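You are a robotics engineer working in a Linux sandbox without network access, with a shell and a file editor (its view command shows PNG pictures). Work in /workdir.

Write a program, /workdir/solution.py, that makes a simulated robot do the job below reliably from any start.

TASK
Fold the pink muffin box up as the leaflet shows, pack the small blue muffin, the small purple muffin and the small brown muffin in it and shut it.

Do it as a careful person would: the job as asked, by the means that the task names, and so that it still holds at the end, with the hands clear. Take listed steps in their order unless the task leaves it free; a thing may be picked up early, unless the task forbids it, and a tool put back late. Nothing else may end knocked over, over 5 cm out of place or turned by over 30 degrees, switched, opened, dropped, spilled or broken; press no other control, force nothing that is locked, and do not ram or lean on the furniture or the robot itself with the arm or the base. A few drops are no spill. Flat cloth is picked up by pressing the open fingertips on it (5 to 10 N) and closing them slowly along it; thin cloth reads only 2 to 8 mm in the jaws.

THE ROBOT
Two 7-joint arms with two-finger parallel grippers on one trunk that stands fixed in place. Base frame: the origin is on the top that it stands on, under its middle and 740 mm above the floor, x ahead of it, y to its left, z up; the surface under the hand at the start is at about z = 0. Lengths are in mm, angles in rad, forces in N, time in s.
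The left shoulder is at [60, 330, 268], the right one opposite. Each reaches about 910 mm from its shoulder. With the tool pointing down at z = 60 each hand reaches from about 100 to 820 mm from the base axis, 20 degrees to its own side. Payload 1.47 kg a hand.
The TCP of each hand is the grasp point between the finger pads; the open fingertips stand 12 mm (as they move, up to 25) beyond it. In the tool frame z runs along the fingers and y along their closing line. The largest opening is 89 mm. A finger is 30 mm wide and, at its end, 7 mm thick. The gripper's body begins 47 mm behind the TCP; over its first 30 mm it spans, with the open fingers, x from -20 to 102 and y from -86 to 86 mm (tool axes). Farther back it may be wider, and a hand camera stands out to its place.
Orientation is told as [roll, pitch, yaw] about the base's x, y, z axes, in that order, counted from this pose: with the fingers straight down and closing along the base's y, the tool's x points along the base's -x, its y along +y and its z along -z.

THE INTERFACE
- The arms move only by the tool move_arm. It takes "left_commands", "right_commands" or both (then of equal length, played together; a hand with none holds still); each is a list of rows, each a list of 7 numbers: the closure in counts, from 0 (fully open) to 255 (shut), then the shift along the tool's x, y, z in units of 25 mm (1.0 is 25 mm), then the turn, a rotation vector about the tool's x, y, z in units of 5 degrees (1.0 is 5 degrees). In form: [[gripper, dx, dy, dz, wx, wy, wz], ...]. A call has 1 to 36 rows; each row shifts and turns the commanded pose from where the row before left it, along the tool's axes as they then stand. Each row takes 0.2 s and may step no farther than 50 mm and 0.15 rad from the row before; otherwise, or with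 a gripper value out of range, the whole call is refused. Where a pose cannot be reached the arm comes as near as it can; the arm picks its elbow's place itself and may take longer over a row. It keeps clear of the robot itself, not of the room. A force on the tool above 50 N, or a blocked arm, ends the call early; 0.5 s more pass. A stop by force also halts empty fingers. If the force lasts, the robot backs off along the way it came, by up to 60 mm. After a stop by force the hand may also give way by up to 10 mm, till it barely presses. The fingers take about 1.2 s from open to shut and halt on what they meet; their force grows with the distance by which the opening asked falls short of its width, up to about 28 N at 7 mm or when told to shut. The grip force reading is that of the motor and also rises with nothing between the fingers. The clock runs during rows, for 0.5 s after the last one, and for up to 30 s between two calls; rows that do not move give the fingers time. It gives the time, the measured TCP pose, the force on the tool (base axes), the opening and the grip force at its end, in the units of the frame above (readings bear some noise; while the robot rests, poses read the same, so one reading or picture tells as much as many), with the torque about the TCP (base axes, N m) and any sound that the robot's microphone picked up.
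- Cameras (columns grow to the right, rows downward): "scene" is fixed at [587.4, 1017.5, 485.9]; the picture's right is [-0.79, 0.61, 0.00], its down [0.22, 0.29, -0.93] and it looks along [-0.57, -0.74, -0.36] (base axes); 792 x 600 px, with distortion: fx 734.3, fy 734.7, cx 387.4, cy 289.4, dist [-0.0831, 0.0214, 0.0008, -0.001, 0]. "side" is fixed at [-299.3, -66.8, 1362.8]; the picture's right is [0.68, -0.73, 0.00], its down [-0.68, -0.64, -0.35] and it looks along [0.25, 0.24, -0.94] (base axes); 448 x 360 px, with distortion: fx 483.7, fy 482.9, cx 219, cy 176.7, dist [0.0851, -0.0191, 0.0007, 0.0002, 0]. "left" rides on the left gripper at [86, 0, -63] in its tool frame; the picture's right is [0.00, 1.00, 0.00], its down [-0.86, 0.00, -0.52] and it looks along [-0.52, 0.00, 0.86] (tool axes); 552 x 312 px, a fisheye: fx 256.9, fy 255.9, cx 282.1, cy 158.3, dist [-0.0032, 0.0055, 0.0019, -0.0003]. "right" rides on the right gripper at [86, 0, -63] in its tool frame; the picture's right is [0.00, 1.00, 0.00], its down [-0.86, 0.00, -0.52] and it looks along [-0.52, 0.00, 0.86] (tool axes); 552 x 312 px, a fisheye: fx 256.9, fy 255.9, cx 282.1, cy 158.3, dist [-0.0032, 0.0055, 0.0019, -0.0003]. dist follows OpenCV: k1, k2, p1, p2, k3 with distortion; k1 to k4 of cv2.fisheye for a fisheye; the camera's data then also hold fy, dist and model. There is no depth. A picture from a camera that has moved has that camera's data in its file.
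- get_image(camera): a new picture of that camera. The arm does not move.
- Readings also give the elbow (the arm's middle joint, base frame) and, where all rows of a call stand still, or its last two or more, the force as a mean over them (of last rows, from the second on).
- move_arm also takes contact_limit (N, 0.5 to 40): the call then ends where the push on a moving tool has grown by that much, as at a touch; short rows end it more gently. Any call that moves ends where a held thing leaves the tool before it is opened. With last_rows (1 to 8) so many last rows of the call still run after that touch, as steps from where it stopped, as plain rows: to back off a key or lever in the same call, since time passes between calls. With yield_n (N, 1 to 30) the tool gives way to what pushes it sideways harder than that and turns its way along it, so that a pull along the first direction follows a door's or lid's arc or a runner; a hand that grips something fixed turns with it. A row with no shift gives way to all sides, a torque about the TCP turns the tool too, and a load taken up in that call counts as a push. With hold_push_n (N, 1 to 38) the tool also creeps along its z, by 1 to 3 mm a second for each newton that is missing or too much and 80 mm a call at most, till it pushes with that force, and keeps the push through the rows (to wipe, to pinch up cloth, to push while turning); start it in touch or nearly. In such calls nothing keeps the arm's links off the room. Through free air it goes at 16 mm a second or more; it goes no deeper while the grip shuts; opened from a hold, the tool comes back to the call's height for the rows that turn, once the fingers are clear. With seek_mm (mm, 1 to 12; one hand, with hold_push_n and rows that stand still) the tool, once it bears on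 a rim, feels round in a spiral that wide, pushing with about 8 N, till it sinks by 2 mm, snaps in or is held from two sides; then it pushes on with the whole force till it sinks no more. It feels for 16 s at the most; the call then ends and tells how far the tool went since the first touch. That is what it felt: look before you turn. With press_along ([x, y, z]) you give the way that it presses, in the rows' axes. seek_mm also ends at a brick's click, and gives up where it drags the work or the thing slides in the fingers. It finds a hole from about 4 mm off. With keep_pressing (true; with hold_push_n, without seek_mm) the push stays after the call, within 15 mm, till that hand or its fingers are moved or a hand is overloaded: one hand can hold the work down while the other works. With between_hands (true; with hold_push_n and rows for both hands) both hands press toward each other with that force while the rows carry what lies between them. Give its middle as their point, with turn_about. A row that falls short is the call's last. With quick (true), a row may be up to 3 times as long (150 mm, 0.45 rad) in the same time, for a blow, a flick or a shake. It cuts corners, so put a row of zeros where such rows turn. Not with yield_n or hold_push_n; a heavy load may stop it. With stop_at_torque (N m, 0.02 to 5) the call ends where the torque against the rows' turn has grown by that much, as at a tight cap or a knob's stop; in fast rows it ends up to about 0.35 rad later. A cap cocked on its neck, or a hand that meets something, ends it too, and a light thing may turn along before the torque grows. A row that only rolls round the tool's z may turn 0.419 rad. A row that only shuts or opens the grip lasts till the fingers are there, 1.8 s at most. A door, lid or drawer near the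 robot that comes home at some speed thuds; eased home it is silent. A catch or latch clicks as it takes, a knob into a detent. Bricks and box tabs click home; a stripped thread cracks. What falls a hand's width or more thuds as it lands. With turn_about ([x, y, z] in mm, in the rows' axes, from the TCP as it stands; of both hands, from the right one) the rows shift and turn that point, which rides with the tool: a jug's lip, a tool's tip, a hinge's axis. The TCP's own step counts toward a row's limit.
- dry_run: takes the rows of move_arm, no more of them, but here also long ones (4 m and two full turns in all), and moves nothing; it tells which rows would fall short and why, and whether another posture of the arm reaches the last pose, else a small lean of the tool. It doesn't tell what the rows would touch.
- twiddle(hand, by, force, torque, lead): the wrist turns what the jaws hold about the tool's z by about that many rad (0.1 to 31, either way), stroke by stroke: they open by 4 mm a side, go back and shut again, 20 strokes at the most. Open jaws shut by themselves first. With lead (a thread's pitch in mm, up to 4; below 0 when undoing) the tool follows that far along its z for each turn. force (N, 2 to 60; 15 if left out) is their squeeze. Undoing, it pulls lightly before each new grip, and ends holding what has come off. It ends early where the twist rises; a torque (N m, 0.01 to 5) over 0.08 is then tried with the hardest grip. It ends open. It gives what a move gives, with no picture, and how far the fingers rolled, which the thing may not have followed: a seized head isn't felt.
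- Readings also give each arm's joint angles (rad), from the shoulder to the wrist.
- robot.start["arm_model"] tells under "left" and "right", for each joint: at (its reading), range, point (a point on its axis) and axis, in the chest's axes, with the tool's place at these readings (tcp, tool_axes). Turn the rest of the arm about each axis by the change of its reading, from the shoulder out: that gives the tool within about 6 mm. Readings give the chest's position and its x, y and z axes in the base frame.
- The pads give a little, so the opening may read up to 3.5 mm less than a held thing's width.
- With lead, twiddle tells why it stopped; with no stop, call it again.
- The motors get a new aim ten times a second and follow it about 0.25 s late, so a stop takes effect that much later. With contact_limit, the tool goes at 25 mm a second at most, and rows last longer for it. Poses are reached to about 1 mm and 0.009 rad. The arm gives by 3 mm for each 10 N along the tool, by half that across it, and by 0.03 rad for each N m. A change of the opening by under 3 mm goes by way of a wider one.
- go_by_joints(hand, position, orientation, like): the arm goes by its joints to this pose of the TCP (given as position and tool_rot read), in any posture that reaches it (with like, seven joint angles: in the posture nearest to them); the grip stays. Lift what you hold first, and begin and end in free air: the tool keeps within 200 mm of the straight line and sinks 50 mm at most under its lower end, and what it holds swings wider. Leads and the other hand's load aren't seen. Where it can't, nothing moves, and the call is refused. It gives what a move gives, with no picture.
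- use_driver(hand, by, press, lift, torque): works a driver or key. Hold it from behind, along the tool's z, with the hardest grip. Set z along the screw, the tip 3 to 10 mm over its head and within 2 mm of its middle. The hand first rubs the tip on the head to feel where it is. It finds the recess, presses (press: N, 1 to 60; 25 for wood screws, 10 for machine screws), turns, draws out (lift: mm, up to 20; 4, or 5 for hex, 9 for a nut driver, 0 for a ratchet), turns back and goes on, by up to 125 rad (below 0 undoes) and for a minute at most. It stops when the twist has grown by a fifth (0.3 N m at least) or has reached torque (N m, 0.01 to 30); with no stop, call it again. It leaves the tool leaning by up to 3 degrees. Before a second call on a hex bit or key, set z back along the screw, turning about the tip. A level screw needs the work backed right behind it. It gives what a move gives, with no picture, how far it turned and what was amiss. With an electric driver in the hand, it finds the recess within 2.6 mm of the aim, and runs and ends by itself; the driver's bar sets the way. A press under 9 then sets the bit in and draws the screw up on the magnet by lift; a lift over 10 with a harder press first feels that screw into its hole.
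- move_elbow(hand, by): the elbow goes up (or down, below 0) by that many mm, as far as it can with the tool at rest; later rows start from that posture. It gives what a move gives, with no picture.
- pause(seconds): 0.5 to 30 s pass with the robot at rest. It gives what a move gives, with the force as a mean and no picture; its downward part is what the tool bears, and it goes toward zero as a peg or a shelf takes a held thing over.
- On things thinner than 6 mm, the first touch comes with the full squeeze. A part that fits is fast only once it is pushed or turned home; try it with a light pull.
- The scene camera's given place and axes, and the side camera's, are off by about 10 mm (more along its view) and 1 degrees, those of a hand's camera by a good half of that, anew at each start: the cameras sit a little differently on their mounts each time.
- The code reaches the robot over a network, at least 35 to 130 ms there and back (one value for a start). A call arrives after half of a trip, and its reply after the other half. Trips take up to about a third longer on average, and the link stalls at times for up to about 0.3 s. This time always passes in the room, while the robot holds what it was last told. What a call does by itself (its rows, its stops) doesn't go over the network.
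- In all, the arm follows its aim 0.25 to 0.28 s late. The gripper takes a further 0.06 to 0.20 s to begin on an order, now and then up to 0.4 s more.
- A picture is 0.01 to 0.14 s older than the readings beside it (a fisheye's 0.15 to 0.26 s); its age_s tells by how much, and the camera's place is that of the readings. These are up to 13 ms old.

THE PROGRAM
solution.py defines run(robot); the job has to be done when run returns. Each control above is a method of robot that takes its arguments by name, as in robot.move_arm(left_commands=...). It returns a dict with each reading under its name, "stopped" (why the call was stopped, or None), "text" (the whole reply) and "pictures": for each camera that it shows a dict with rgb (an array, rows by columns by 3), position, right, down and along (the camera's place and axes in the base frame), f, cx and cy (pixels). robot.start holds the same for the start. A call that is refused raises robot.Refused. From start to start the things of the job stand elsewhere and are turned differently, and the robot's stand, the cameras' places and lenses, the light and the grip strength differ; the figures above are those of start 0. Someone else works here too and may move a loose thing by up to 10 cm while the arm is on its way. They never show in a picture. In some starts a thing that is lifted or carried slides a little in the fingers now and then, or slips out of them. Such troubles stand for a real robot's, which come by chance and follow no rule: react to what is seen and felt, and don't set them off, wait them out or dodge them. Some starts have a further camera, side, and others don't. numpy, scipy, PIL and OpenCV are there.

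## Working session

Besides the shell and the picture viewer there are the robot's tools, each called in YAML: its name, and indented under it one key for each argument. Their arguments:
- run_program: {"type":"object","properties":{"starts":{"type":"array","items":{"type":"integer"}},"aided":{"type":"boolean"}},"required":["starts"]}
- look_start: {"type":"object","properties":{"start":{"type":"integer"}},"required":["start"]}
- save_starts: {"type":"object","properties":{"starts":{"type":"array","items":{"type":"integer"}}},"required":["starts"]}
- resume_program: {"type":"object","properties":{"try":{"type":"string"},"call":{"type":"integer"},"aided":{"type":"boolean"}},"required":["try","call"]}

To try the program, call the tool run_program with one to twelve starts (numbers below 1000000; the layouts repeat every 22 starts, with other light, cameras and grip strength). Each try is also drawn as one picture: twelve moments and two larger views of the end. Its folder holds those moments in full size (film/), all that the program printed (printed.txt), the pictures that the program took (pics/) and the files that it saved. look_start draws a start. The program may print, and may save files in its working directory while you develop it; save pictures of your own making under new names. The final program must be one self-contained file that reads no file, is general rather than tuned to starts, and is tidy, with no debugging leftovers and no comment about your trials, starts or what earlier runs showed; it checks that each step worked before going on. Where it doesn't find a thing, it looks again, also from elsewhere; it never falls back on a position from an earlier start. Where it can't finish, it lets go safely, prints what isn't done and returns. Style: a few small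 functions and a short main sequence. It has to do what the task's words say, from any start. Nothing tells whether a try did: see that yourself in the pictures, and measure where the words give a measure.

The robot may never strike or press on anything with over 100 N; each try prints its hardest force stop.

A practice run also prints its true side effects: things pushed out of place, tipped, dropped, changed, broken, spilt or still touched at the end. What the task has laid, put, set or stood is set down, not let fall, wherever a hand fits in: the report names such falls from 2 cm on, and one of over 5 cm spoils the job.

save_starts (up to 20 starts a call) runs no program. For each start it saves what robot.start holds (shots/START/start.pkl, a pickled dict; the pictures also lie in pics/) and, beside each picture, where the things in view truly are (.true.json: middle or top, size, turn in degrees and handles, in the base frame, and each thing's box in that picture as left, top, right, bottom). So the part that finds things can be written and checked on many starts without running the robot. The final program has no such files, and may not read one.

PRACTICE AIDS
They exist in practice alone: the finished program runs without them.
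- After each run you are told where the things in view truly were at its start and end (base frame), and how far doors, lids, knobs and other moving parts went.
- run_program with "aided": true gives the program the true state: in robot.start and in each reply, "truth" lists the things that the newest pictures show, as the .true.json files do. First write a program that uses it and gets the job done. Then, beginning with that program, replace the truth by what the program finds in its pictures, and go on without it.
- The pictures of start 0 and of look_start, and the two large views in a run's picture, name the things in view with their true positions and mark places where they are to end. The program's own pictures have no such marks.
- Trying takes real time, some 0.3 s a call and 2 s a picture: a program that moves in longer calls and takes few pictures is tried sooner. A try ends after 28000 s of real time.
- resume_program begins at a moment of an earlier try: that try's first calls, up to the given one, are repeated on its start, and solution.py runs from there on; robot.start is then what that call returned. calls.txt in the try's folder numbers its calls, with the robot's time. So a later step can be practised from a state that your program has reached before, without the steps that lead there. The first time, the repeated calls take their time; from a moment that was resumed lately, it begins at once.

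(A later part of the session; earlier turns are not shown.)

```bash
cd /workdir; cat sol/a_motion.py sol/d_main.py
```

```text
"""Folds the pink muffin box, packs the three muffins in it and shuts it.

Lengths are in mm, angles in degrees, forces in N.
A hand's pose is an array: x, y, z of the TCP, yaw, lean toward x, lean toward y, opening.
The box's frame lies in the middle of its floor; v runs to the front wall and u across.
"""
import re
from contextlib import suppress

import cv2
import numpy as np
from scipy.ndimage import map_coordinates
from scipy.optimize import least_squares
from scipy.spatial.transform import Rotation

UP = np.array([0.0, 0.0, 1.0])
TOOL_DOWN = np.diag([-1.0, 1.0, -1.0])
WIDEST = 88.9
MUFFIN_GRIP = 46
SHOULDERS = {"left": np.array([60, 330, 268]), "right": np.array([60, -330, 268])}


class Trouble(Exception):
    """A step did not work."""


# ---------------------------------------------------------------- geometry

def unit(angle):
    return np.array([np.cos(np.radians(angle)), np.sin(np.radians(angle))])


def normal(vector):
    return vector / np.linalg.norm(vector)


def turned(*vector):
    return Rotation.from_rotvec(vector, degrees=True).as_matrix()


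def tool_axes(pose):
    return turned(-pose[5], pose[4], 0) @ turned(0, 0, pose[3]) @ TOOL_DOWN


def tip_reach(opening):
    """How far the fingertips stand beyond the TCP."""
    return np.sqrt(55 ** 2 - (opening / 2 - 9) ** 2) - 29.7


def fingertips(pose):
    return pose[:3] + tool_axes(pose)[:, 2] * tip_reach(pose[6])


def shifted(pose, by, opening=None):
    return np.r_[pose[:3] + by, pose[3:6], pose[6] if opening is None else opening]


def read_pose(reply, name, yaw_near):
    axes = Rotation.from_euler("xyz", reply[name + "_tool_rot"]).as_matrix()
    slant = np.hypot(*axes[:2, 2])
    lean = axes[:2, 2] * np.degrees(np.arctan2(slant, axes[2, 2])) / max(slant, 1e-9)
    spin = turned(lean[1], -lean[0], 0) @ axes
    yaw = np.degrees(np.arctan2(spin[1, 0], spin[0, 0]))
    yaw += 360 * round((yaw_near - yaw) / 360)
    return np.r_[reply[name + "_position"], yaw, lean, np.clip(reply[name + "_grip_width"], 0, WIDEST)]


class Frame:
    """A place on the table. The yaws of hands count from hand_yaw."""

    def __init__(self, x, y, yaw=0.0, hand_yaw=None):
        self.origin, self.yaw, self.axes = np.array([x, y, 0.0]), yaw, turned(0, 0, yaw)
        self.hand_yaw = yaw if hand_yaw is None else hand_yaw

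    def way(self, u, v, z=0):
        return self.axes @ np.array([u, v, z], float)

    def point(self, u, v, z=0):
        return self.origin + self.way(u, v, z)

    def local(self, point):
        return self.axes.T @ (point - self.origin)

    def part(self, u, v, turn=0):
        return Frame(*self.point(u, v)[:2], self.yaw + turn, self.hand_yaw)

    def pose(self, u, v, z, yaw, lean=(0, 0), opening=0, edge=0):
        """The pose with the fingertips at (u, v, z); edge picks a point along their closing line, toward +u."""
        pose = np.r_[0, 0, 0, self.hand_yaw + yaw, self.way(*lean)[:2], opening]
        axes = tool_axes(pose)
        across = edge * np.sign(axes[:, 1] @ self.axes[:, 0])
        pose[:3] = self.point(u, v, z) - axes @ [0, across, tip_reach(opening)]
        return pose


BASE = Frame(0, 0)


# ------------------------------------------------------------------ motion

def trace(start, goals, step, turn):
    path = []
    for goal in goals:
        change = goal - start
        count = np.ceil(max(np.linalg.norm(change[:3]) / step, np.linalg.norm(change[3:6]) / turn, 1))
        path += [start + change * (i + 1) / count for i in range(int(count))]
        start = goal
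    return path


def rows_along(start, path):
    rows = []
    for pose in path:
        back = tool_axes(start).T
        spin = Rotation.from_matrix(back @ tool_axes(pose)).as_rotvec(degrees=True)
        closure = np.clip(255 * (1 - pose[6] / WIDEST), 0, 255)
        rows.append(np.r_[closure, back @ (pose[:3] - start[:3]) / 25, spin / 5].tolist())
        start = pose
    return rows


class Hand:
    """One arm. aim is the pose that it is told to hold, pose the one that it reads."""

    def __init__(self, robot, name):
        self.robot, self.name, self.mount, self.clicks = robot, name, np.zeros(6), 0
        x, y, _ = robot.start[name + "_position"] - SHOULDERS[name]
        roll = 180 + np.degrees(robot.start[name + "_joint angles"][6])
        self.read(robot.start, np.degrees(np.arctan2(y, x)) + (roll if name == "left" else -roll))
        self.aim, self.unsure = self.pose, True

    def read(self, reply, yaw_near):
        self.reply = reply
        self.clicks += str(reply.get("heard")).count("click")
        self.pose = read_pose(reply, self.name, yaw_near)
        self.force = np.array(reply.get(self.name + "_mean force", reply[self.name + "_wrist_force"]))

    def give(self, force):
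        """How far the TCP yields to a force; each joint is a spring (N mm per rad)."""
        tcp, shoulder, elbow = self.pose[:3], SHOULDERS[self.name], np.array(self.reply[self.name + "_elbow"])
        level = normal(np.cross(UP, tcp - shoulder))
        wrist = tcp + np.cross(level, 76 * tool_axes(self.pose)[:, 2]) - 247 * tool_axes(self.pose)[:, 2]
        joints = ((shoulder, UP, 1.5e6), (shoulder, level, 1.5e6), (shoulder, elbow - shoulder, 1e6),
                  (elbow, level, 1e6), (wrist, wrist - elbow, 1e6), (wrist, level, 0.8e6))
        levers = np.array([np.cross(normal(axis), tcp - point) / np.sqrt(spring) for point, axis, spring in joints])
        return levers.T @ levers @ force + 0.04 * force

    def play(self, path, options):
        """Run one call and keep track of the aim. Returns the number of rows that ran."""
        reply = self.robot.move_arm(**{self.name + "_commands": rows_along(self.aim, path)}, **options)
        row = re.search(r"row (\d+)", reply["stopped"] or "")
        count = min(int(row.group(1)), len(path)) if row else len(path)
        self.aim = path[count - 1].copy()
        self.read(reply, self.aim[3])
        if reply["stopped"] or "hold_push_n" in options:
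            self.aim[:3] = self.pose[:3] - self.give(self.force)
            if reply["stopped"]:
                self.aim[3:6] = self.pose[3:6]
            self.unsure = True
        elif np.linalg.norm(self.force) < 2:
            self.aim[:6] += (self.pose - self.aim)[:6] * (0.9 if self.unsure else 0.5)
            self.unsure = False
        return count

    def move(self, *goals, step=45, turn=8, rest=0, **options):
        """Go through the poses. Returns whether a contact_limit ended the move."""
        path = trace(self.aim, goals, step, turn) + [goals[-1]] * rest
        while path:
            path = path[self.play(path[:36], options):]
            stopped = self.reply["stopped"] or ""
            if "as much as was asked" in stopped:
                return True
            if stopped and "left the tool" not in stopped:
                raise Trouble(f"the {self.name} hand was {stopped}")
            if "out of reach" in self.reply["text"] and np.linalg.norm((self.pose - self.aim)[:3]) > 8:
                raise Trouble(f"the {self.name} hand cannot reach its place")
            if stopped:
                path = trace(self.aim, path or goals[-1:], step, turn)
        return False

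    def fly(self, *goals):
        """Go fast through free air."""
        self.straighten(beyond=60)
        self.move(*goals, step=75, turn=15, rest=1, quick=True)

    def swing_to(self, goal):
        """Go round the arm's own base, at a distance from it."""
        base = SHOULDERS[self.name][:2]
        ends = [pose[:2] - base for pose in (self.aim, goal)]
        radii, bearings = np.linalg.norm(ends, axis=1), [np.degrees(np.arctan2(y, x)) for x, y in ends]
        count = int(abs(bearings[1] - bearings[0]) / 12) + 1
        path = np.linspace(self.aim, goal, count + 1)
        for pose, radius, bearing in zip(path, np.linspace(*radii, count + 1), np.linspace(*bearings, count + 1)):
            pose[:2] = base + radius * unit(bearing)
        self.move(*path[1:], step=48, turn=8)

    def straighten(self, beyond=14):
        """The elbow wanders sideways with time; bring it back over the line from shoulder to hand."""
        joints = np.degrees(self.reply[self.name + "_joint angles"])
        if (abs(joints[2]) < beyond and joints[5] > 0) or fingertips(self.pose)[2] < 100:
            return
        x, y, _ = self.pose[:3] - SHOULDERS[self.name]
        bearing, sign = np.degrees(np.arctan2(y, x)), 1 if self.name == "left" else -1
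        like = np.radians([-sign * bearing, -10, 0, 130, 0, 60, sign * (self.pose[3] - bearing) - 180])
        try:
            self.read(self.robot.go_by_joints(hand=self.name, position=self.pose[:3].tolist(), like=like.tolist(),
                                              orientation=list(self.reply[self.name + "_tool_rot"])), self.pose[3])
        except self.robot.Refused:
            return
        self.aim, self.unsure = np.r_[self.pose[:6], self.aim[6]], True

    def look(self):
        self.straighten()
        return View(self.robot.get_image(camera=self.name)["pictures"][self.name], self.mount)

    def feel(self, *goals, limit=3, step=2.5):
        return self.move(*goals, step=step, contact_limit=limit)

    def press(self, way, force):
        """From a touch, lean on the work with this force. Returns whether it bears it."""
        self.move(shifted(self.aim, self.give(force * way + self.force) + 0.5 * way), step=3, rest=1)
        return -self.force @ way > 0.3 * force

    def push(self, way, force, *goals, step=40, rest=3, **options):
        along = tool_axes(self.aim).T @ normal(way)
        self.move(*(goals or [self.aim]), step=step, rest=rest, hold_push_n=force,
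                  press_along=along.tolist(), **options)

    def rise(self, height=100):
        """Lift the fingertips straight up to this height."""
        gain = max(height - fingertips(self.pose)[2], 10)
        self.move(shifted(self.aim, 10 * UP), shifted(self.aim, gain * UP), step=25)

    def touch_down(self, frame, u, v, yaw, lean=(0, 0), opening=0, z=3):
        """Come down on a face that lies at this height."""
        low = z + 14 * np.sin(np.radians(np.hypot(*lean)))
        self.move(*[frame.pose(u, v, height, yaw, lean, opening) for height in (100, low + 4)])
        if not self.feel(frame.pose(u, v, low - 6, yaw, lean, opening), step=1.2):
            raise Trouble(f"the {self.name} hand found nothing to rest on")

    def hold_down(self, frame, u, v, yaw, force, brace=(0, 0), **place):
        """Press the work on the table until this hand moves again, braced against a push to come."""
        self.touch_down(frame, u, v, yaw, **place)
        self.press(-UP, force)
        self.push(-UP, force, shifted(self.aim, frame.way(*brace)), step=2, keep_pressing=True)
        if self.force[2] < 0.5 * force:
            raise Trouble(f"the {self.name} hand does not bear on the box")

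    def holds_muffin(self):
        return self.aim[6] == MUFFIN_GRIP and MUFFIN_GRIP + 1.5 < self.pose[6] < 62

    def let_go(self):
        """Set down what the fingers carry, open them and rise."""
        if self.holds_muffin():
            self.feel(shifted(self.aim, (8 - fingertips(self.pose)[2]) * UP), step=5)
        if self.pose[6] > 1.5:
            self.move(shifted(self.aim, 0, opening=min(self.pose[6] + 14, 80)), rest=2)
            self.move(shifted(self.aim, 25 * UP, opening=80), step=5)
        self.rise(130)


# ----------------------------------------------------------------- the job

EARS = {f"{side} {end} ear": 91 for side in SIDES for end in ("front", "back")}
EAR_MISSED = [{**EARS, ear: -25} for ear in EARS]
FRONT = {"front wall": 89, "wall top": 89, "inner wall": 91, "far side": 90, "near side": 90}
FRONT_HALFWAY = [{"inner wall": 90}, {"front wall": 35, "inner wall": 90},
                 {"front wall": 60, "wall top": 30, "inner wall": 100}]
SPRUNG = {"back wall": 50, "lid": 50}
SHUT = {"back wall": 88, "lid": 93, "flap": 86}
GRASPS = ((0, 82), (0, 67), (-90, 67), (-45, 67), (45, 67))


class Job:
    """The hands, and what they have seen and done so far."""

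    def __init__(self, robot):
        self.left, self.right = Hand(robot, "left"), Hand(robot, "right")
        self.folded, self.muffins = dict.fromkeys(CREASES, 0), {}
        self.box = self.blank_home = self.work = self.place = self.leaflet_home = None

    def attempt(self, action, *arguments):
        """Whether the action ran to its end; if not, the hands get clear."""
        try:
            action(*arguments)
            return True
        except Trouble as trouble:
            print("Again:", trouble)
            self.right.let_go()
            self.left.let_go()
            return False

    # ---- looking

    def survey_muffins(self, *first):
        """Look from above for the muffins whose places are not known."""
        for x, y, yaw in (*first, (240, 540, 180), (400, 430, 180), (150, 640, 250), (300, 620, 150)):
            if len(self.muffins) < 3:
                self.left.rise(290)
                self.left.swing_to(BASE.pose(x, y, 290, yaw))
                self.muffins = {**find_muffins(self.left.look()), **self.muffins}
        if len(self.muffins) < 3:
            raise Trouble("not all muffins are to be seen")

    def park_right(self):
        """Take the right hand aside. It first leaves its base, for a folded arm swings its elbow out behind."""
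        right = self.right
        right.straighten()
        x, y, _, yaw = right.aim[:4]
        aside = np.interp(self.work.origin[1], (-135, -10), (-435, -252))
        if x < 330:
            right.fly(BASE.pose(340, max(y - 50, aside + 185 if x < 280 else aside), 120, yaw))
        right.fly(BASE.pose(430, aside, 105, np.clip(yaw, -200, -135)))
        right.straighten()

    def look(self, *outcomes, v=-40, lengthwise=False):
        """Find the box as it was or with one of the outcomes. Only a view along it shows how sides and wings stand."""
        x, y, _ = self.box.point(0, v)
        over, along = BASE.pose(max(x + 85, 235), max(y, -170), 215, 180), self.box.pose(0, v - 10, 215, 270)
        poses = [along, shifted(along, 85 * UP)] if lengthwise else [over, along, shifted(over, 85 * UP)]
        guesses = [np.r_[self.box.state[:3], list({**self.folded, **outcome}.values())] for outcome in ({}, *outcomes)]
        self.park_right()
        fits = []
        for pose in poses:
            self.left.fly(pose)
            view = self.left.look()
            state, share = fit_box([view], guesses)
            fits.append((share, state, view))
            if share > 0.85:
                break
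        share, state, view = max(fits, key=lambda fit: fit[0])
        if share < 0.55:
            raise Trouble("the box cannot be made out")
        self.box = Box(state)
        return view

    # ---- steps

    def find_things(self):
        self.right.rise(290)
        self.survey_muffins()
        self.work = Frame(335, np.clip(min(y for _, y in self.muffins.values()) - 420, -135, -10))
        for y in (self.right.aim[1], 100, -150):
            self.right.move(BASE.pose(280, y, 290, 0, (25, 0)), rest=2)
            view = self.right.look()
            self.leaflet_home = find_leaflet(view, [(x, y, 0) for x in (230, 330) for y in (-240, -80, 80, 240)])
            self.box = self.blank_home = find_blank(view)
            if self.leaflet_home and self.box:
                return
        raise Trouble("the blank or the leaflet is not to be seen")

    def hand_for(self, y):
        """The hand whose base lies farther from this place; the other one gets out of its way."""
        if y > -50:
            self.left.swing_to(BASE.pose(70, 720, 290, 270))
            self.left.straighten()
            return self.right
        self.right.fly(BASE.pose(400, -540, 290, -45))
        self.left.swing_to(BASE.pose(320, 100, 290, 0))
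        return self.left

    def move_leaflet_away(self):
        leaflet = self.leaflet_home
        hand = self.hand_for(leaflet.origin[1])
        for _ in range(3):
            if self.attempt(push_leaflet, hand, leaflet):
                leaflet = Frame(505, leaflet.origin[1])
            leaflet = see_leaflet(hand, leaflet)
            if nearest_x(leaflet) > 475:
                return hand
        raise Trouble("the leaflet does not make room")

    def make_room(self):
        """Push the leaflet away and draw the blank out to where both hands reach it."""
        hand = self.move_leaflet_away()
        place = self.box.origin[:2]
        for _ in range(10):
            self.box = see_blank(hand, *place)
            if np.linalg.norm(self.work.origin - self.box.origin) < 20:
                break
            self.attempt(drag_blank, hand, self.box, self.work)
            place = hand.pose[:2] - (20, 0)
        else:
            raise Trouble("the blank does not slide")
        if hand is self.right:
            hand.fly(BASE.pose(400, -150, 130, -20))
            self.park_right()
            self.left.swing_to(BASE.pose(420, 100, 215, 180))

    def calibrate_camera(self):
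        self.park_right()
        for _ in range(3):
            views = []
            for u, v, yaw in ((0, 130, 270), (-10, -45, 90), (85, -60, 180)):
                self.left.fly(self.box.pose(u, v, 215, yaw))
                views.append(self.left.look())
            self.box = find_blank(views[-1]) or self.box
            numbers, share = calibrate(views, self.box.state[:3])
            self.box = Box(np.r_[numbers[:3], FLAT])
            if share > 0.85:
                return
        raise Trouble("the pictures of the blank do not agree")

    def fold(self, action, result, *arguments, slack=18, misses=(), must_finish=False, **view):
        """Repeat the action until the creases are seen to stand at the angles of the result.

        Where a picture alone cannot tell a half-made fold, the action must also have run to its end.
        """
        for _ in range(4):
            if self.place and np.linalg.norm(self.place.origin - self.box.origin) > 22:
                self.carry(*self.place.origin[:2])
                self.look(result, *misses, **view)
            finished = self.attempt(action, self.left, self.right, self.box, *arguments)
            if not finished:
                self.left.fly(shifted(self.left.aim, [0, 130, 60]))
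            self.look(result, *misses, **view)
            seen = all(self.box.angles[crease] > angle - slack for crease, angle in result.items())
            if seen and (finished or not must_finish):
                self.folded.update(result)
                return
        raise Trouble("these creases do not stay folded: " + ", ".join(result))

    def carry(self, x, y, v=-40):
        """Bring the box to the place where the next folds are made."""
        self.place = Frame(x, y)
        for _ in range(4):
            if np.linalg.norm(self.place.origin - self.box.origin) < 12 and abs(self.box.yaw) < 4:
                return
            if self.attempt(carry, self.left, self.box, self.place):
                self.box = Box(np.r_[x, y, 0, self.box.state[3:]])
            self.look(v=v)
        raise Trouble("the box does not follow the hand")

    def fold_sides(self):
        for name in SIDES:
            result = {name + " side": 86, name + " front ear": -36, name + " back ear": -36}
            self.fold(fold_side, result, name, v=60, lengthwise=True)
            if name == "far":
                self.carry(*self.work.origin[:2])

    def fold_ears(self):
        self.fold(fold_ears, EARS, slack=30, misses=EAR_MISSED, must_finish=True, v=-20)

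    def fold_front(self):
        self.fold(fold_front, FRONT, slack=12, misses=FRONT_HALFWAY, v=0)

    def fold_lid_flaps(self):
        y = min(228, min(y for _, y in self.muffins.values()) - 155)
        self.carry(335, y, v=-120)
        self.fold(fold_wing, {"far wing": 90}, "far", slack=7, v=-185, lengthwise=True)
        self.carry(np.clip(200 + np.sqrt(max(235 ** 2 - (y + 120) ** 2, 0)), 335, 405), y, v=-120)
        self.fold(fold_wing, {"near wing": 90}, "near", slack=7, v=-185, lengthwise=True)
        self.fold(fold_flap, {"flap": 70}, v=-120, slack=15)

    def raise_back_wall(self):
        self.fold(raise_back_wall, {"back wall": 35}, v=40, slack=12)

    def muffins_inside(self):
        """Look at the box and for the muffins. Returns the spots of those that are in it."""
        self.muffins.update(find_muffins(self.look(v=40)))
        self.survey_muffins((*self.box.point(0, 60)[:2], 270))
        spots = {colour: self.box.local(np.r_[place, 0])[:2] for colour, place in self.muffins.items()}
        return {colour: spot for colour, spot in spots.items() if abs(spot).max() < 70}

    def pack_muffins(self):
        """Go on until each muffin has been set down in the box and is seen there."""
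        def rank(colour):
            return colour not in inside, misses[colour], np.linalg.norm(self.muffins[colour] - SHOULDERS["left"][:2])

        misses, packed = dict.fromkeys(self.muffins, 0), set()
        for _ in range(15):
            inside = self.muffins_inside()
            packed = {colour for colour in inside if colour in packed or misses[colour] >= len(GRASPS)}
            if len(packed) == 3:
                return
            colour = min(set(self.muffins) - packed, key=rank)
            inside.pop(colour, None)
            twist, opening = GRASPS[misses[colour] % len(GRASPS)]
            if (self.attempt(pick_muffin, self.left, colour, self.muffins.pop(colour), twist, opening)
                    and self.attempt(set_muffin, self.left, self.box, free_spots(inside.values()))):
                packed.add(colour)
            else:
                misses[colour] += 1
        raise Trouble("a muffin does not get into the box")

    def shut_lid(self):
        for _ in range(4):
            felt_shut = self.attempt(shut_lid, self.left, self.right, self.box)
            self.look(SHUT, SPRUNG, v=0)
            if felt_shut and self.box.angles["lid"] > 75:
                self.folded.update(SHUT)
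                return
        raise Trouble("the lid does not stay shut")

    def push_box_back(self):
        """Clear the place where the leaflet stood."""
        x = nearest_x(self.leaflet_home) - 18
        for _ in range(3):
            if self.attempt(push_box, self.left, self.box, x, self.blank_home.origin[1]):
                self.box = Box(np.r_[self.left.pose[:2] - (109, 0), self.box.state[2:]])
            self.look(SPRUNG, v=0)
            if self.box.origin[0] + 76 < x + 25:
                return
        raise Trouble("the box does not slide back")

    def put_leaflet_back(self):
        home = self.leaflet_home
        hand = self.left if home.origin[1] > -50 else self.right
        if hand is self.right:
            self.left.fly(BASE.pose(330, 330, 300, 180))
        leaflet = Frame(505, home.origin[1])
        for _ in range(4):
            leaflet = see_leaflet(hand, leaflet)
            if np.linalg.norm(leaflet.point(96, 0) - home.point(96, 0)) < 30 and abs(leaflet.yaw - home.yaw) < 20:
                return
            if self.attempt(pull_leaflet, hand, leaflet, home):
                leaflet = home
        raise Trouble("the leaflet does not come back to its place")

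    def leave_box_shut(self):
        if self.box.angles["lid"] < 75:
            raise Trouble("the lid has come open again")


def run(robot):
    job = Job(robot)
    steps = [job.find_things, job.make_room, job.calibrate_camera,
             job.fold_sides, job.fold_ears, job.fold_front, job.fold_lid_flaps, job.raise_back_wall,
             job.pack_muffins, job.shut_lid, job.push_box_back, job.put_leaflet_back, job.leave_box_shut]
    try:
        while steps:
            steps[0]()
            steps.pop(0)
        print("The box is folded, packed and shut.")
    except Exception as trouble:
        print(f"Stopped: {trouble}. Not done:", ", ".join(step.__name__.replace("_", " ") for step in steps))
        for hand in (job.right, job.left):
            with suppress(Trouble, robot.Refused):
                hand.let_go()
```

```bash
cd /workdir; dev/mk final; wc -l solution.py; grep -n -i -E "truth|open\(|pickle|inject|log\b|print\(" solution.py; cp -r sol dev/sol068; grep -n -i -B12 -A12 "catches" runs/068_start3017/log.txt | cut -c1-260 | head -80
```

```text
1274 solution.py
355:        red, green, blue = np.log(light + 4).transpose(2, 0, 1)
493:        flaws = [(abs(np.log(max(area, 1) / 2100)) + 2 * abs(np.log(width / 55)), *middle)
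1023:            print("Again:", trouble)
1269:        print("The box is folded, packed and shut.")
1271:        print(f"Stopped: {trouble}. Not done:", ", ".join(step.__name__.replace("_", " ") for step in steps))
179-#164 fold L[330.1 -79.8 212.3] w0 |
180-#165 fold pic left |
181-  SEE [ 332.7 -133.8    0.9] err [-1.3  0.2 -0.1] q0.99 
182-#166 fold_ears L[328.6 29.3 109.7] w0 |
183-#167 touch_down L[330.4 29.2 7.5] w0 |
184-#168 touch_down L[330.4 27.8 2.9] w0 row 6: TOUCH |
185-#169 hold_down L[329.8 28.3 2.6] w0 F[2 0 5] | B(333,-133 y1.0)
186-#170 hold_down L[329.9 28.4 2.4] w0 F[-2 2 14] |
187-#171 fold_ears R[ 334. -244.7 114.8] w0 |
188-#172 fold_ear R[ 208.1 -215.4 13.6] w0 |
189-#173 fold_ear R[ 255.9 -245.4 10.1] w44 row 13: TOUCH | B(341,-133 y3.0) RBE47 RS94
190-#174 fold_ear R[ 223.2 -239.8 14.4] w0 | RBE14 RS90
191:PRINT Again: an ear catches on the blank
192-#175 print pic scene |
193-#176 rise R[ 220.4 -239.5 129.4] w0 |
194-#177 rise L[327.5 29.9 123.5] w0 | B(340,-132 y3.0)
195-#178 shove L[325.5 160.2 182.7] w0 |
196-#179 go_by_joints joints right [ 23. -51. 22. 167. 4. 72. -56.] -> [ 52. -48. -7. 167. -16. 74. -37.] |
197-#180 park_right R[ 340.2 -246.4 120.1] w0 |
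198-#181 park_right R[ 428.1 -438.2 107. ] w0 |
199-#182 go_by_joints joints right [ 33. -12. -49. 143. -13. 46. -51.] -> [ -8. -8. -8. 144. -2. 45. -60.] |
200-#183 shove L[ 418. -168.3 208.4] w0 |
201-#184 shove pic left |
202-  SEE! [ 339.3 -130.3    3. ] err [-0.7  1.7 -0. ] q0.99 {'near back ear': '23/14'}
203-INJECT shove
--
233-#211 hold_down L[334.2 28.6 2.6] w0 F[ 0 -1 6] |
234-#212 hold_down L[334.2 28.7 2.4] w0 F[-2 1 15] |
235-#213 fold_ears R[ 334.3 -240.3 109.1] w0 |
236-#214 fold_ear R[ 208. -211.3 17.1] w0 |
237-#215 fold_ear R[ 259.8 -240. 11.8] w44 | RBE68 RS92
238-#216 fold_ear R[ 263.4 -178.1 13.6] w11 | B(337,-134 y1.0) RBE172 RS88
239-#217 fold_ear R[ 285.8 -174.1 11.9] w76 | RBE92
240-#218 fold_ear R[ 284.6 -177.8 97.1] w76 |
241-#219 fold_ear R[ 464.5 -207.7 12.7] w0 |
242-INJECT jam at ear 3
243-#220 fold_ear R[ 423.7 -246.1 9.9] w0 | LBE11
244-#221 fold_ear R[ 448.6 -233.6 11.1] w0 | LBE-4
245:PRINT Again: an ear catches on the blank
246-#222 print pic scene |
247-#223 rise R[ 447.6 -234.5 130.2] w0 |
248-#224 rise L[330.2 34.6 121.1] w0 | B(337,-133 y1.0)
249-#225 fold L[329.8 161.6 176.2] w0 |
250-#226 park_right R[ 428. -432.7 106. ] w0 |
251-#227 fold L[ 420.9 -154.8 216.1] w0 |
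252-#228 fold pic left |
253-  SEE! [ 335.5 -132.1    0.6] err [-1.5  0.9 -0.4] q0.95 {'far back ear': '91/-4', 'near front ear': '91/-36'}
254-#229 fold_ears L[333.5 29.1 115.6] w0 |
255-#230 touch_down L[337.8 27.4 6.3] w0 |
256-#231 touch_down L[335.8 26.6 3. ] w0 row 6: TOUCH |
257-#232 hold_down L[335.2 27.1 2.7] w0 F[ 2 -1 6] | B(336,-133 y1.0)
```

```bash
cd /workdir; cat sol/c_fold.py
```

```text
# ----------------------------------------------------------------- folding
# A crease is a Frame on the fold line whose u points out along the flat panel.

def lift_panel(hand, crease, length, yaw, twin):
    """Push on a flat panel's edge with the fingers' narrow side, so that friction carries it up.

    The first pass only gives the edge some height; the second has a safe hold and stays on it.
    Of twin creases the outer one takes the fold only while the panel is pushed hard toward it.
    Returns the crease where it was felt.
    """
    def at(u, z, lean=0):
        return crease.pose(u + 15, 0, z, yaw, (lean, 0))

    def reach():
        return crease.local(fingertips(hand.pose))[0] - 15

    def arc(angle):
        out, up = unit(angle)
        return crease.way(out, 0, up) * (length - 1)

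    def seat(z, force):
        for _ in range(4):
            if not hand.feel(at(length - 17, z), limit=3.5, step=1.2):
                return False
            if hand.press(crease.way(-1, 0), force) or z > 1:
                return True
            hand.move(at(reach() + 1.5, z), rest=1)
        return False

    def swing(first, last, force, slope):
        felt = crease.part(reach() - length * unit(first)[0], 0)
        angles = np.linspace(first, last, int((last - first) / 3) + 1)[1:]
        hand.push(-arc(slope), force, *[shifted(hand.aim, arc(a) - arc(first)) for a in angles], rest=1)
        return felt if np.linalg.norm(hand.force) > 2 else None

    def back_off(z):
        hand.move(at(length + 10, fingertips(hand.pose)[2] + 3), at(length + 10, 8), at(length + 8, z), step=14, rest=1)

    hand.move(at(length + 9, 95), at(length + 9, 10), at(length + 9, 4))
    for _ in range(5):
        hand.move(at(length + 8, 1), rest=1)
        hand.move(at(length + 7, 0.5), rest=1)
        felt = seat(0.5, 11) and swing(1, 19 if twin else 42, 11, 12)
        if felt and twin:
            if swing(19, 34, 19, 20) and swing(34, 58, 19, 40) and fingertips(hand.pose)[2] > 0.6 * length:
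                return felt
        elif felt:
            back_off(3.5)
            if felt := seat(3.5, 7) and swing(17, 50, 7, 0):
                hand.move(shifted(at(0.25 * length, 0.7 * length, 10), felt.origin - crease.origin), step=5)
                return felt
        back_off(4)
    raise Trouble("a panel did not come up with the finger")


def fold_panel(hand, crease, length, yaw, turn, top, now, twin=False):
    """Raise a panel, unless it stands up now, and bend it to the angle top, for it springs back by half."""
    def at(angle, stage=None):
        out, up = unit(angle)
        lean = np.interp(stage or angle, (60, 150), (10, 22))
        radius = length - np.interp(stage or angle, (100, 140), (13, 9))
        above = 1.5 + 12 * max(0, -unit(angle + lean)[1])
        return crease.pose(radius * out + above * up, 0, 1.5 + radius * up - above * out, turn, (lean, 0), edge=-6)

    if now < 22:
        crease = lift_panel(hand, crease, length, yaw, twin)
    hand.move(crease.pose(length + 20, 0, 0.75 * length, yaw, (5, 0)), step=15)
    hand.fly(crease.pose(length + 16, 0, 0.5 * length, turn, (5, 0)))
    hand.move(crease.pose(length + 6, 0, 8, turn, (10, 0), edge=-6),
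              *map(at, np.linspace(25, top - 30, 14)), step=10)
    hand.feel(*map(at, np.linspace(top - 25, top, 6)), limit=27)
    hand.move(hand.aim, rest=1)
    if np.linalg.norm(hand.force) < 1.5:
        raise Trouble("a panel is not under the finger")
    for _ in range(7):
        short = (at(top) - hand.pose)[:3]
        if short[2] > -1.5:
            break
        room = (42 - np.linalg.norm(hand.force)) / 4
        back = [shifted(hand.aim, -6 * normal(short))] if room < 1 else []
        hand.move(*back, shifted(hand.aim, normal(short) * min(np.linalg.norm(short), 4, room)), step=4, rest=1)
    back = [at(a, stage=180) for a in np.linspace(top, top / 2, 8)[1:]]
    hand.move(*back, shifted(at(top / 2, stage=80), crease.way(18, 0, 8)), step=12)
    hand.move(crease.pose(length - 5, 0, 110, turn))
    return crease


def fold_beside(left, right, box, side, u, v, length, top, now):
    """Fold a panel at the box's far (1) or near (-1) side: the left hand holds, the right one folds."""
    yaw, lean = 90 * (1 - side), (-22 * side, 0)
    left.fly(box.pose(-15 * side, v + 27, 130, yaw, lean))
    left.hold_down(box, -7 * side, v + 27, yaw, 29, brace=(4 * side, 0), lean=lean)
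    right.fly(box.pose(side * (u + length - 15), v - 75, 110, -90 + 45 * side),
              box.pose(side * (u + length + 24), v - 25, 100, -yaw))
    fold_panel(right, box.part(side * u, v - 25, yaw), length, -yaw, -90, top, now)
    left.rise()
    left.fly(shifted(left.aim, box.way(0, 130, 60)))
    right.rise(150)
    right.straighten()


def fold_side(left, right, box, name):
    fold_beside(left, right, box, SIDES[name], 76.5, 20, 51, 164, box.angles[name + " side"])


def fold_wing(left, right, box, name):
    fold_beside(left, right, box, SIDES[name], 72, -188, 43.5, 174, box.angles[name + " wing"])


def fold_ear(hand, box, side, end, yaw, lean=0):
    """Sweep an ear round with one finger, then pinch it against its side wall.

    Near its own base the hand has to lean. It does so along the wall: if that tips inward, the ear digs in.
    """
    def at(angle, room=0):
        along, across = unit(angle)
        offset = 1.5 + room + 6.5 * abs(along) + 15 * abs(across)
        pad = 83 - 35 * across + offset * along
        opening = max(np.interp(angle, (20, 70, 100, 170), (70, 100, 100, 78)) - pad, 0)
        tilt = np.interp(angle, (-10, 30), (lean, 0))
        v = 78 + 35 * along + offset * across
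        return box.pose(side * (pad + opening / 2), end * v, 12 + tilt / 5, yaw, (0, tilt), opening)

    hand.move(shifted(at(-55, 7), 85 * UP), at(-55, 7))
    if hand.feel(*map(at, range(-50, 71, 10)), limit=9, step=10):
        hand.move(at(-20, 7), step=10)
        raise Trouble("an ear catches on the blank")
    hand.move(*map(at, range(80, 171, 10)), step=10, rest=4)
    free = box.pose(side * 50, end * 42, 12, yaw, opening=76)
    hand.move(free, step=3, rest=2)
    hand.move(shifted(free, 85 * UP))


def fold_ears(left, right, box):
    left.fly(box.pose(0, 160, 110, 90))
    left.hold_down(box, 0, 160, 90, 15)
    right.fly(box.pose(0, -110, 110, -90))
    fold_ear(right, box, -1, -1, -90, lean=16)
    fold_ear(right, box, 1, -1, -90)
    left.rise()
    right.fly(box.pose(30, -150, 110, -270))
    right.hold_down(box, 30, -150, -270, 15)
    left.fly(box.pose(100, 110, 110, 90))
    fold_ear(left, box, 1, 1, 90)
    fold_ear(left, box, -1, 1, 90)
    right.rise()


def pull_front_wall_up(hand, crease):
    """Take the inner wall, which stands up from the flat front wall, and lift the front wall by it."""
    def at(angle, opening=0, depth=26):
        lean = min(angle, 20)
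        u, z = 58 * unit(angle) + depth * unit(90 + lean)
        return crease.pose(u, 0, z + 1.5, 180, (-lean, 0), opening)

    hand.move(at(0, 44, 90), at(0, 44))
    hand.move(at(0), rest=4)
    if not 0.5 < hand.pose[6] < 8:
        raise Trouble("the inner wall is not between the fingers")
    hand.move(*map(at, range(5, 71, 5)), rest=1)
    hand.move(at(70, 40), rest=2)
    hand.move(shifted(at(70, 70), crease.way(30, 0, 35)))


def roll_inner_wall(hand, crease):
    """Stand the front wall up with one finger and curl the inner wall over the ears with the other."""
    def jaw(u, z, opening, lean):
        return crease.pose(u, 0, z, 180, (lean, 0), opening, edge=opening / 2)

    def curl(angle, lean):
        inward, down = unit(angle)
        opening = (2.5 + 35 * inward + 1.5 * down) / unit(lean)[0]
        return jaw(2.5, 59.5 - 35 * down + 1.5 * inward - opening * unit(lean)[1], opening, lean)

    hand.move(jaw(72, 100, 76, 30), jaw(72, 18, 76, 30))
    hand.move(*[jaw(3 + 44 * unit(a)[0], 44 * unit(a)[1] - 1, 72, np.interp(a, (35, 90), (30, 45)))
                for a in range(30, 91, 6)], rest=1)
    hand.move(curl(-25, 45), step=4, rest=2)
    hand.move(curl(0, 33), curl(20, 22), curl(40, 10), step=4, turn=3, rest=2)
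    hand.move(curl(55, 3), curl(70, 0), curl(82, 0), step=2, turn=3, rest=2)
    hand.move(shifted(jaw(1.5, 20, 9, 0), 0, opening=0), rest=4)
    if hand.pose[6] > 20:
        raise Trouble("the inner wall did not go down")


def lock_tabs(left, right, crease):
    """The right hand presses the wall's top flat; the left one pinches the tabs over their slots and lets them sink."""
    def astride(opening, z=16):
        return box.pose(u, 83 - max(opening, 9.4) / 2, z, 180, (20, 0), opening)

    box = crease.part(-81.5, 0, -90)
    u = -crease.local(left.pose[:3])[1]
    left.move(shifted(left.aim, 0, opening=16), rest=2)
    left.move(astride(15), step=3, turn=4)
    right.rise()
    right.fly(box.pose(-20, -70, 125, -225), box.pose(-40, -70, 125, -160), box.pose(-70, -70, 125, -90))
    right.move(box.pose(-85, 20, 110, -90, (-25, 0)))
    right.touch_down(box, u - 65, 76, -90, (-25, 0), z=56)
    for force in (30, 32, 34):
        right.press(-UP, force)
    right.push(-UP, 37, keep_pressing=True)
    for opening in (7, 0, 0, 0, 0, 0):
        left.move(astride(opening), rest=3)
        left.move(astride(14), rest=3)
        if left.clicks + right.clicks > 1:
            break
    right.move(box.pose(u - 75, 76, 100, -90, (-25, 0)), box.pose(-85, 20, 110, -90, (-25, 0)),
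               box.pose(0, -100, 130, -90))
    left.move(box.pose(u, 72, 16, 180, (20, 0), 30), rest=3)
    left.move(box.pose(u + 10, 60, 45, 180, (20, 0), 80), rest=1)
    left.move(box.pose(u + 30, 70, 120, 180, (20, 0), 80))


def fold_front(left, right, box):
    left.fly(box.pose(0, 211, 110, 90))
    right.fly(box.pose(10, -65, 110, -270, (0, -18)))
    right.hold_down(box, 0, -58, -270, 29, brace=(0, 4), lean=(0, -18))
    crease = box.part(0, 81.5, 90)
    if box.angles["front wall"] < 20:
        felt = fold_panel(left, crease.part(57.5, 0), 50.5, 90, 180, 170, box.angles["inner wall"], twin=True)
        crease = felt.part(-57.5, 0)
        pull_front_wall_up(left, crease)
    else:
        left.fly(crease.pose(90, 0, 130, 180))
    roll_inner_wall(left, crease.part(0, -15))
    lock_tabs(left, right, crease)


def carry(hand, box, goal):
    """Slide the box to goal by its far wall."""
    hand.fly(box.pose(78, 0, 110, 90, opening=50))
    hand.move(box.pose(78, 0, 22, 90, opening=50))
    hand.move(box.pose(76.5, 0, 22, 90), step=3, rest=5)
    if not 0.5 < hand.pose[6] < 14:
        raise Trouble("no wall of the box is between the fingers")
    hand.move(goal.pose(76.5, 0, 22, 90), step=14, turn=2, rest=2)
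    hand.move(shifted(hand.aim, 0, opening=30), rest=3)
    hand.rise()


def fold_flap(left, right, box):
    left.fly(box.pose(0, -190, 120, 270, (0, 20)))
    left.hold_down(box, 0, -200, 270, 29, brace=(0, -4), lean=(0, 20))
    right.fly(box.pose(0, -353, 110, -270))
    fold_panel(right, box.part(0, -285.5, -90), 43.5, -270, -180, 132, box.angles["flap"])
    left.rise()


# ----------------------------------------------------------------- the lid

def behind_lid(box, angle):
    """The right hand's pose on the lid's outside: up to 90 degrees the back wall rises, then the lid bends."""
    back, up = unit(angle)
    if angle < 90:
        height, radius = 1.5, np.interp(angle, (40, 80), (182, 170))
    else:
        height, radius = 52.5, np.interp(angle, (110, 150), (119, 112))
    lean = np.interp(angle, (20, 80, 170), (32, 10, 20))
    above = 1.5 + 12 * max(0, -unit(angle + lean)[1])
    hinge = box.part(0, -82, -90)
    return hinge.pose(radius * back + above * up, 0, height + radius * up - above * back, -180, (lean, 0), edge=-6)


def sweep_lid(right, box, first, last):
    angles = np.linspace(first, last, int(abs(last - first) / 5) + 2)
    right.move(*[behind_lid(box, a) for a in angles], step=18, rest=1)


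def get_behind_lid(right, box, angle):
    """Come down behind the lid's end and slide the fingers under it."""
    under = behind_lid(box, angle)
    right.fly(box.pose(0, -335, 170, -180))
    right.move(shifted(under, box.way(0, -65, 0)), under, step=30)


def raise_back_wall(left, right, box):
    """Lift the lid by its flap, then get behind it and stand the back wall up."""
    def at(angle, opening=0, away=0):
        back, up = unit(angle)
        lean = 0.55 * angle
        v, z = 205 * np.array([-back, up]) + (14 + away) * unit(90 - lean)
        return box.pose(0, v - 82, z + 1.5, -180, (0, lean), opening)

    left.fly(box.pose(0, 30, 120, 270, (0, 20)))
    left.hold_down(box, 0, 25, 270, 15, lean=(0, 20))
    right.fly(at(0, 76, 80))
    right.move(at(0, 76))
    right.move(at(0), rest=6)
    if not 0.5 < right.pose[6] < 8:
        raise Trouble("the lid's flap is not between the fingers")
    right.move(*map(at, range(4, 69, 4)), *map(at, range(62, 31, -6)), rest=1)
    right.move(at(32, 60), rest=3)
    right.move(at(32, 60, 60))
    get_behind_lid(right, box, 10)
    sweep_lid(right, box, 10, 100)
    sweep_lid(right, box, 100, 40)
    right.move(box.pose(0, -290, 120, -180, (0, 0)), box.pose(0, -320, 170, -180))
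    left.rise()


def on_lid(box, tilt, radius, lean, opening):
    """The right hand's forward finger bears on the lid, which stands open by tilt."""
    ahead, up = unit(tilt)
    above = 1.5 + 3.5 * abs(unit(lean - tilt)[1])
    return box.part(0, -82, -90).pose(above * up - radius * ahead, 0, 52.5 + radius * up + above * ahead,
                                      -180, (lean, 0), opening, edge=-opening / 2 - 3.5)


def lower_lid(right, *poses, limit=12):
    if right.feel(*poses, limit=limit, step=4):
        raise Trouble("the lid catches on the box")


def bring_lid_over(right, box):
    """Once bent, the lid gives sooner than the back wall; then each of the two gets a finger."""
    if box.angles["lid"] < 25:
        get_behind_lid(right, box, 25)
        sweep_lid(right, box, 25, 120)
        lower_lid(right, *[behind_lid(box, a) for a in range(125, 146, 5)])
        right.move(on_lid(box, 35, 98, 24, 30), on_lid(box, 35, 62, 30, 85), step=8, rest=2)
    else:
        corner = on_lid(box, 36, 40, 45, 40)
        right.fly(shifted(corner, box.way(0, -130, 110)))
        right.move(shifted(corner, box.way(0, -90, -12)), step=30)
        lower_lid(right, corner)


def shut_lid(left, right, box):
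    """The right hand brings the lid over; the left one keeps the box from sliding, then tucks the flap in."""
    def front(v, z, lean):
        return box.pose(0, v + 15 * unit(lean)[0], z - 15 * unit(lean)[1], 270, (0, lean), 56)

    def astride(tilt, radius=76):
        return on_lid(box, tilt, radius, tilt + 11, 85)

    left.fly(front(100, 120, 30))
    left.move(front(94, 38, 30), front(83, 38, 30), step=20)
    bring_lid_over(right, box)
    lower_lid(right, astride(33, 64), astride(28, 72), astride(24))
    left.move(front(125, 45, 25), front(122, 72, 0))
    left.move(front(85, 63, 0), step=4)
    left.move(front(66, 62, 12), step=4, rest=1)
    lower_lid(right, *map(astride, (21, 18, 15, 12)), limit=20)
    left.move(front(70, 64, 20), step=2, turn=3)
    lower_lid(right, *map(astride, (10, 8)), limit=20)
    left.move(front(80, 68, 20), front(110, 110, 20), step=10)
    lower_lid(right, astride(5), limit=20)
    right.feel(*map(astride, range(4, -3, -1)), limit=10)
    right.move(right.aim, rest=2)
    gap = right.pose[2] - astride(0)[2]
    right.move(astride(8, 70), step=3, rest=1)
    if gap > 3:
        raise Trouble("the lid does not go right down")
    right.rise(150)


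# ------------------------------------------------------------- the muffins

def over_muffin(place, z, twist, opening):
    """Near its own base the left hand leans outward, so that the arm need not fold up."""
    x, y = place[:2] - SHOULDERS["left"][:2]
    bearing = np.degrees(np.arctan2(y, x))
    lean = np.degrees(np.arcsin(np.clip((225 - np.hypot(x, y)) / 270, 0, 0.5)))
    yaw = twist + (bearing + 180 if lean > 5 else max(bearing + 180, 160))
    return BASE.pose(*place[:2], z, yaw, lean * unit(yaw - 180), opening)


def pick_muffin(left, colour, place, twist, opening):
    """Close in on a muffin by sight and lift it; twist turns the fingers to other sides of it."""
    left.swing_to(over_muffin(place, 120, twist, opening))
    for _ in range(5):
        seen = find_muffins(left.look()).get(colour)
        if seen is None:
            raise Trouble(f"the {colour} muffin is not where it was")
        centred, place = np.linalg.norm(seen - place) < 5 and fingertips(left.pose)[2] < 80, seen
        if centred:
            break
        left.move(over_muffin(place, 66, twist, opening), step=20, rest=1)
    left.move(over_muffin(place, 46, twist, opening), step=20)
    if left.feel(over_muffin(place, 16, twist, opening), limit=4, step=5) and fingertips(left.pose)[2] > 21:
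        raise Trouble(f"a finger came down on something beside the {colour} muffin")
    left.move(over_muffin(place, 16, twist, MUFFIN_GRIP), rest=4)
    left.move(shifted(left.aim, 70 * UP), step=20)


def free_spots(taken):
    """Places in the box, each with the hand's yaw; those clear of the muffins in it come first."""
    def crowding(spot):
        return -min([np.linalg.norm(spot[:2] - other) for other in taken] + [59])

    return sorted(np.array([(32, 22, 180), (-32, 22, 180), (0, -33, 90), (42, -28, 180), (-42, -28, 180), (0, 30, 90),
                            (45, 0, 180), (-45, 0, 180)]), key=crowding)


def set_muffin(left, box, spots):
    """Lower the muffin at one spot after another, until it reaches the floor."""
    def check_hold():
        if not left.holds_muffin():
            raise Trouble("no muffin is between the fingers")

    tilt = np.hypot(*left.aim[4:6])
    for u, v, yaw in spots:
        high, rim, low = (box.pose(u, v, z, yaw, tilt * unit(yaw - 180), MUFFIN_GRIP) for z in (88, 56, 11))
        check_hold()
        left.swing_to(high)
        check_hold()
        left.move(rim, step=15)
        check_hold()
        left.feel(low, limit=2.5, step=3)
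        if fingertips(left.pose)[2] < 34:
            left.move(shifted(left.aim, 0, opening=61), rest=3)
            left.rise(110)
            return
        left.move(high, step=15)
    raise Trouble("the muffin finds no room in the box")


# --------------------------------------------------- making room on the table

def see_leaflet(hand, near):
    x, y, _ = near.origin
    guesses = [(foot, y + aside, near.yaw) for foot in (250, 330, 420, 505) for aside in (-130, 0, 130)]
    first = (420, 0.7 * y, 210) if x > 460 else (290, 0.7 * y, 300)
    for place in (first, (340, 0.7 * y, 300), (260, 0.4 * y, 300)):
        hand.fly(BASE.pose(*place, 0))
        if leaflet := find_leaflet(hand.look(), guesses):
            return leaflet
    raise Trouble("the leaflet is not to be seen")


def see_blank(hand, x, y):
    pose = (BASE.pose(max(x + 85, 235), max(y - 60, -170), 215, 180) if hand.name == "left"
            else BASE.pose(max(x + 45, 235), y - 60, 205, 0, (30, 0)))
    for shift in ([0, 0, 0], [0, 60, 85], [60, 0, 85]):
        hand.fly(shifted(pose, shift))
        if blank := find_blank(hand.look()):
            return blank
    raise Trouble("the blank is not to be seen")


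def nearest_x(leaflet):
    return min(leaflet.point(0, v)[0] for v in (-210, 210))


def push_leaflet(hand, leaflet):
    """Push the leaflet's stand away by its foot."""
    x, y, _ = leaflet.origin
    hand.move(*[BASE.pose(*leaflet.point(-44, min(0, 140 - y), z), 0, opening=80) for z in (150, 30)],
              BASE.pose(x - 44, y, 20, 0, opening=80))
    hand.move(BASE.pose(max(x - 44, 470), y, 20, 0, opening=80), step=18)
    hand.feel(BASE.pose(502, y, 20, 0, opening=80), limit=9, step=5)
    hand.move(BASE.pose(400, y, 110, 0, opening=80))


def pull_leaflet(hand, leaflet, home):
    """Hook the fingers behind the leaflet's top edge and draw it home."""
    def hook(frame, u, z):
        return frame.pose(u, 0, z, 0, (-30, 0), 70)

    hand.move(hook(leaflet, 156, 290), step=30)
    if hand.feel(hook(leaflet, 174, 280), limit=6, step=5):
        hand.move(shifted(hand.aim, leaflet.way(-4, 0)))
    hand.feel(shifted(hand.aim, (250 - fingertips(hand.pose)[2]) * UP), limit=10, step=5)
    hand.move(hook(home, 186, 250), step=14, turn=2)
    hand.move(hook(home, 196, 252), hook(home, 196, 300))


def drag_blank(hand, box, goal):
    """One stroke toward the goal with the open fingertips pressed on the blank."""
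    way = goal.origin - box.origin
    along = box.axes.T @ normal(way)
    u, v, _ = -35 * along
    yaw = (np.degrees(np.arctan2(along[1], along[0])) + 90) % 180 - 90
    if hand.name == "left":
        v, yaw = max(v, -115 - box.origin[1]), yaw + 180 * (yaw < 30)
    else:
        yaw -= 180 * (yaw > 30)
    u = max(u, (165 - box.point(0, v)[0]) / box.axes[0, 0])
    hand.touch_down(box, u, v, yaw, opening=70)
    end = hand.pose[:2] + normal(way)[:2] * min(1.15 * np.linalg.norm(way), (112 - u) / 0.35, 230)
    for _ in range(5):
        hand.move(shifted(hand.aim, -2.2 * UP))
        if not hand.feel(np.r_[end, hand.aim[2:]], limit=14, step=5):
            break
    hand.move(shifted(hand.aim, 20 * UP), step=10)


def push_box(left, box, x, y):
    """Push the shut box by its far wall until that is at x, and on the way toward y."""
    left.fly(box.pose(99, 0, 110, 0, opening=70))
    left.move(box.pose(99, 0, 26, 0, opening=70))
    aside = 0.35 * (box.origin[0] + 76 - x)
    left.move(BASE.pose(x + 23, box.origin[1] + np.clip(y - box.origin[1], -aside, aside), 26, 0, opening=70),
              step=14, turn=2)
    left.move(shifted(left.aim, [10, 0, 0]), shifted(left.aim, [10, 0, 90]))
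```

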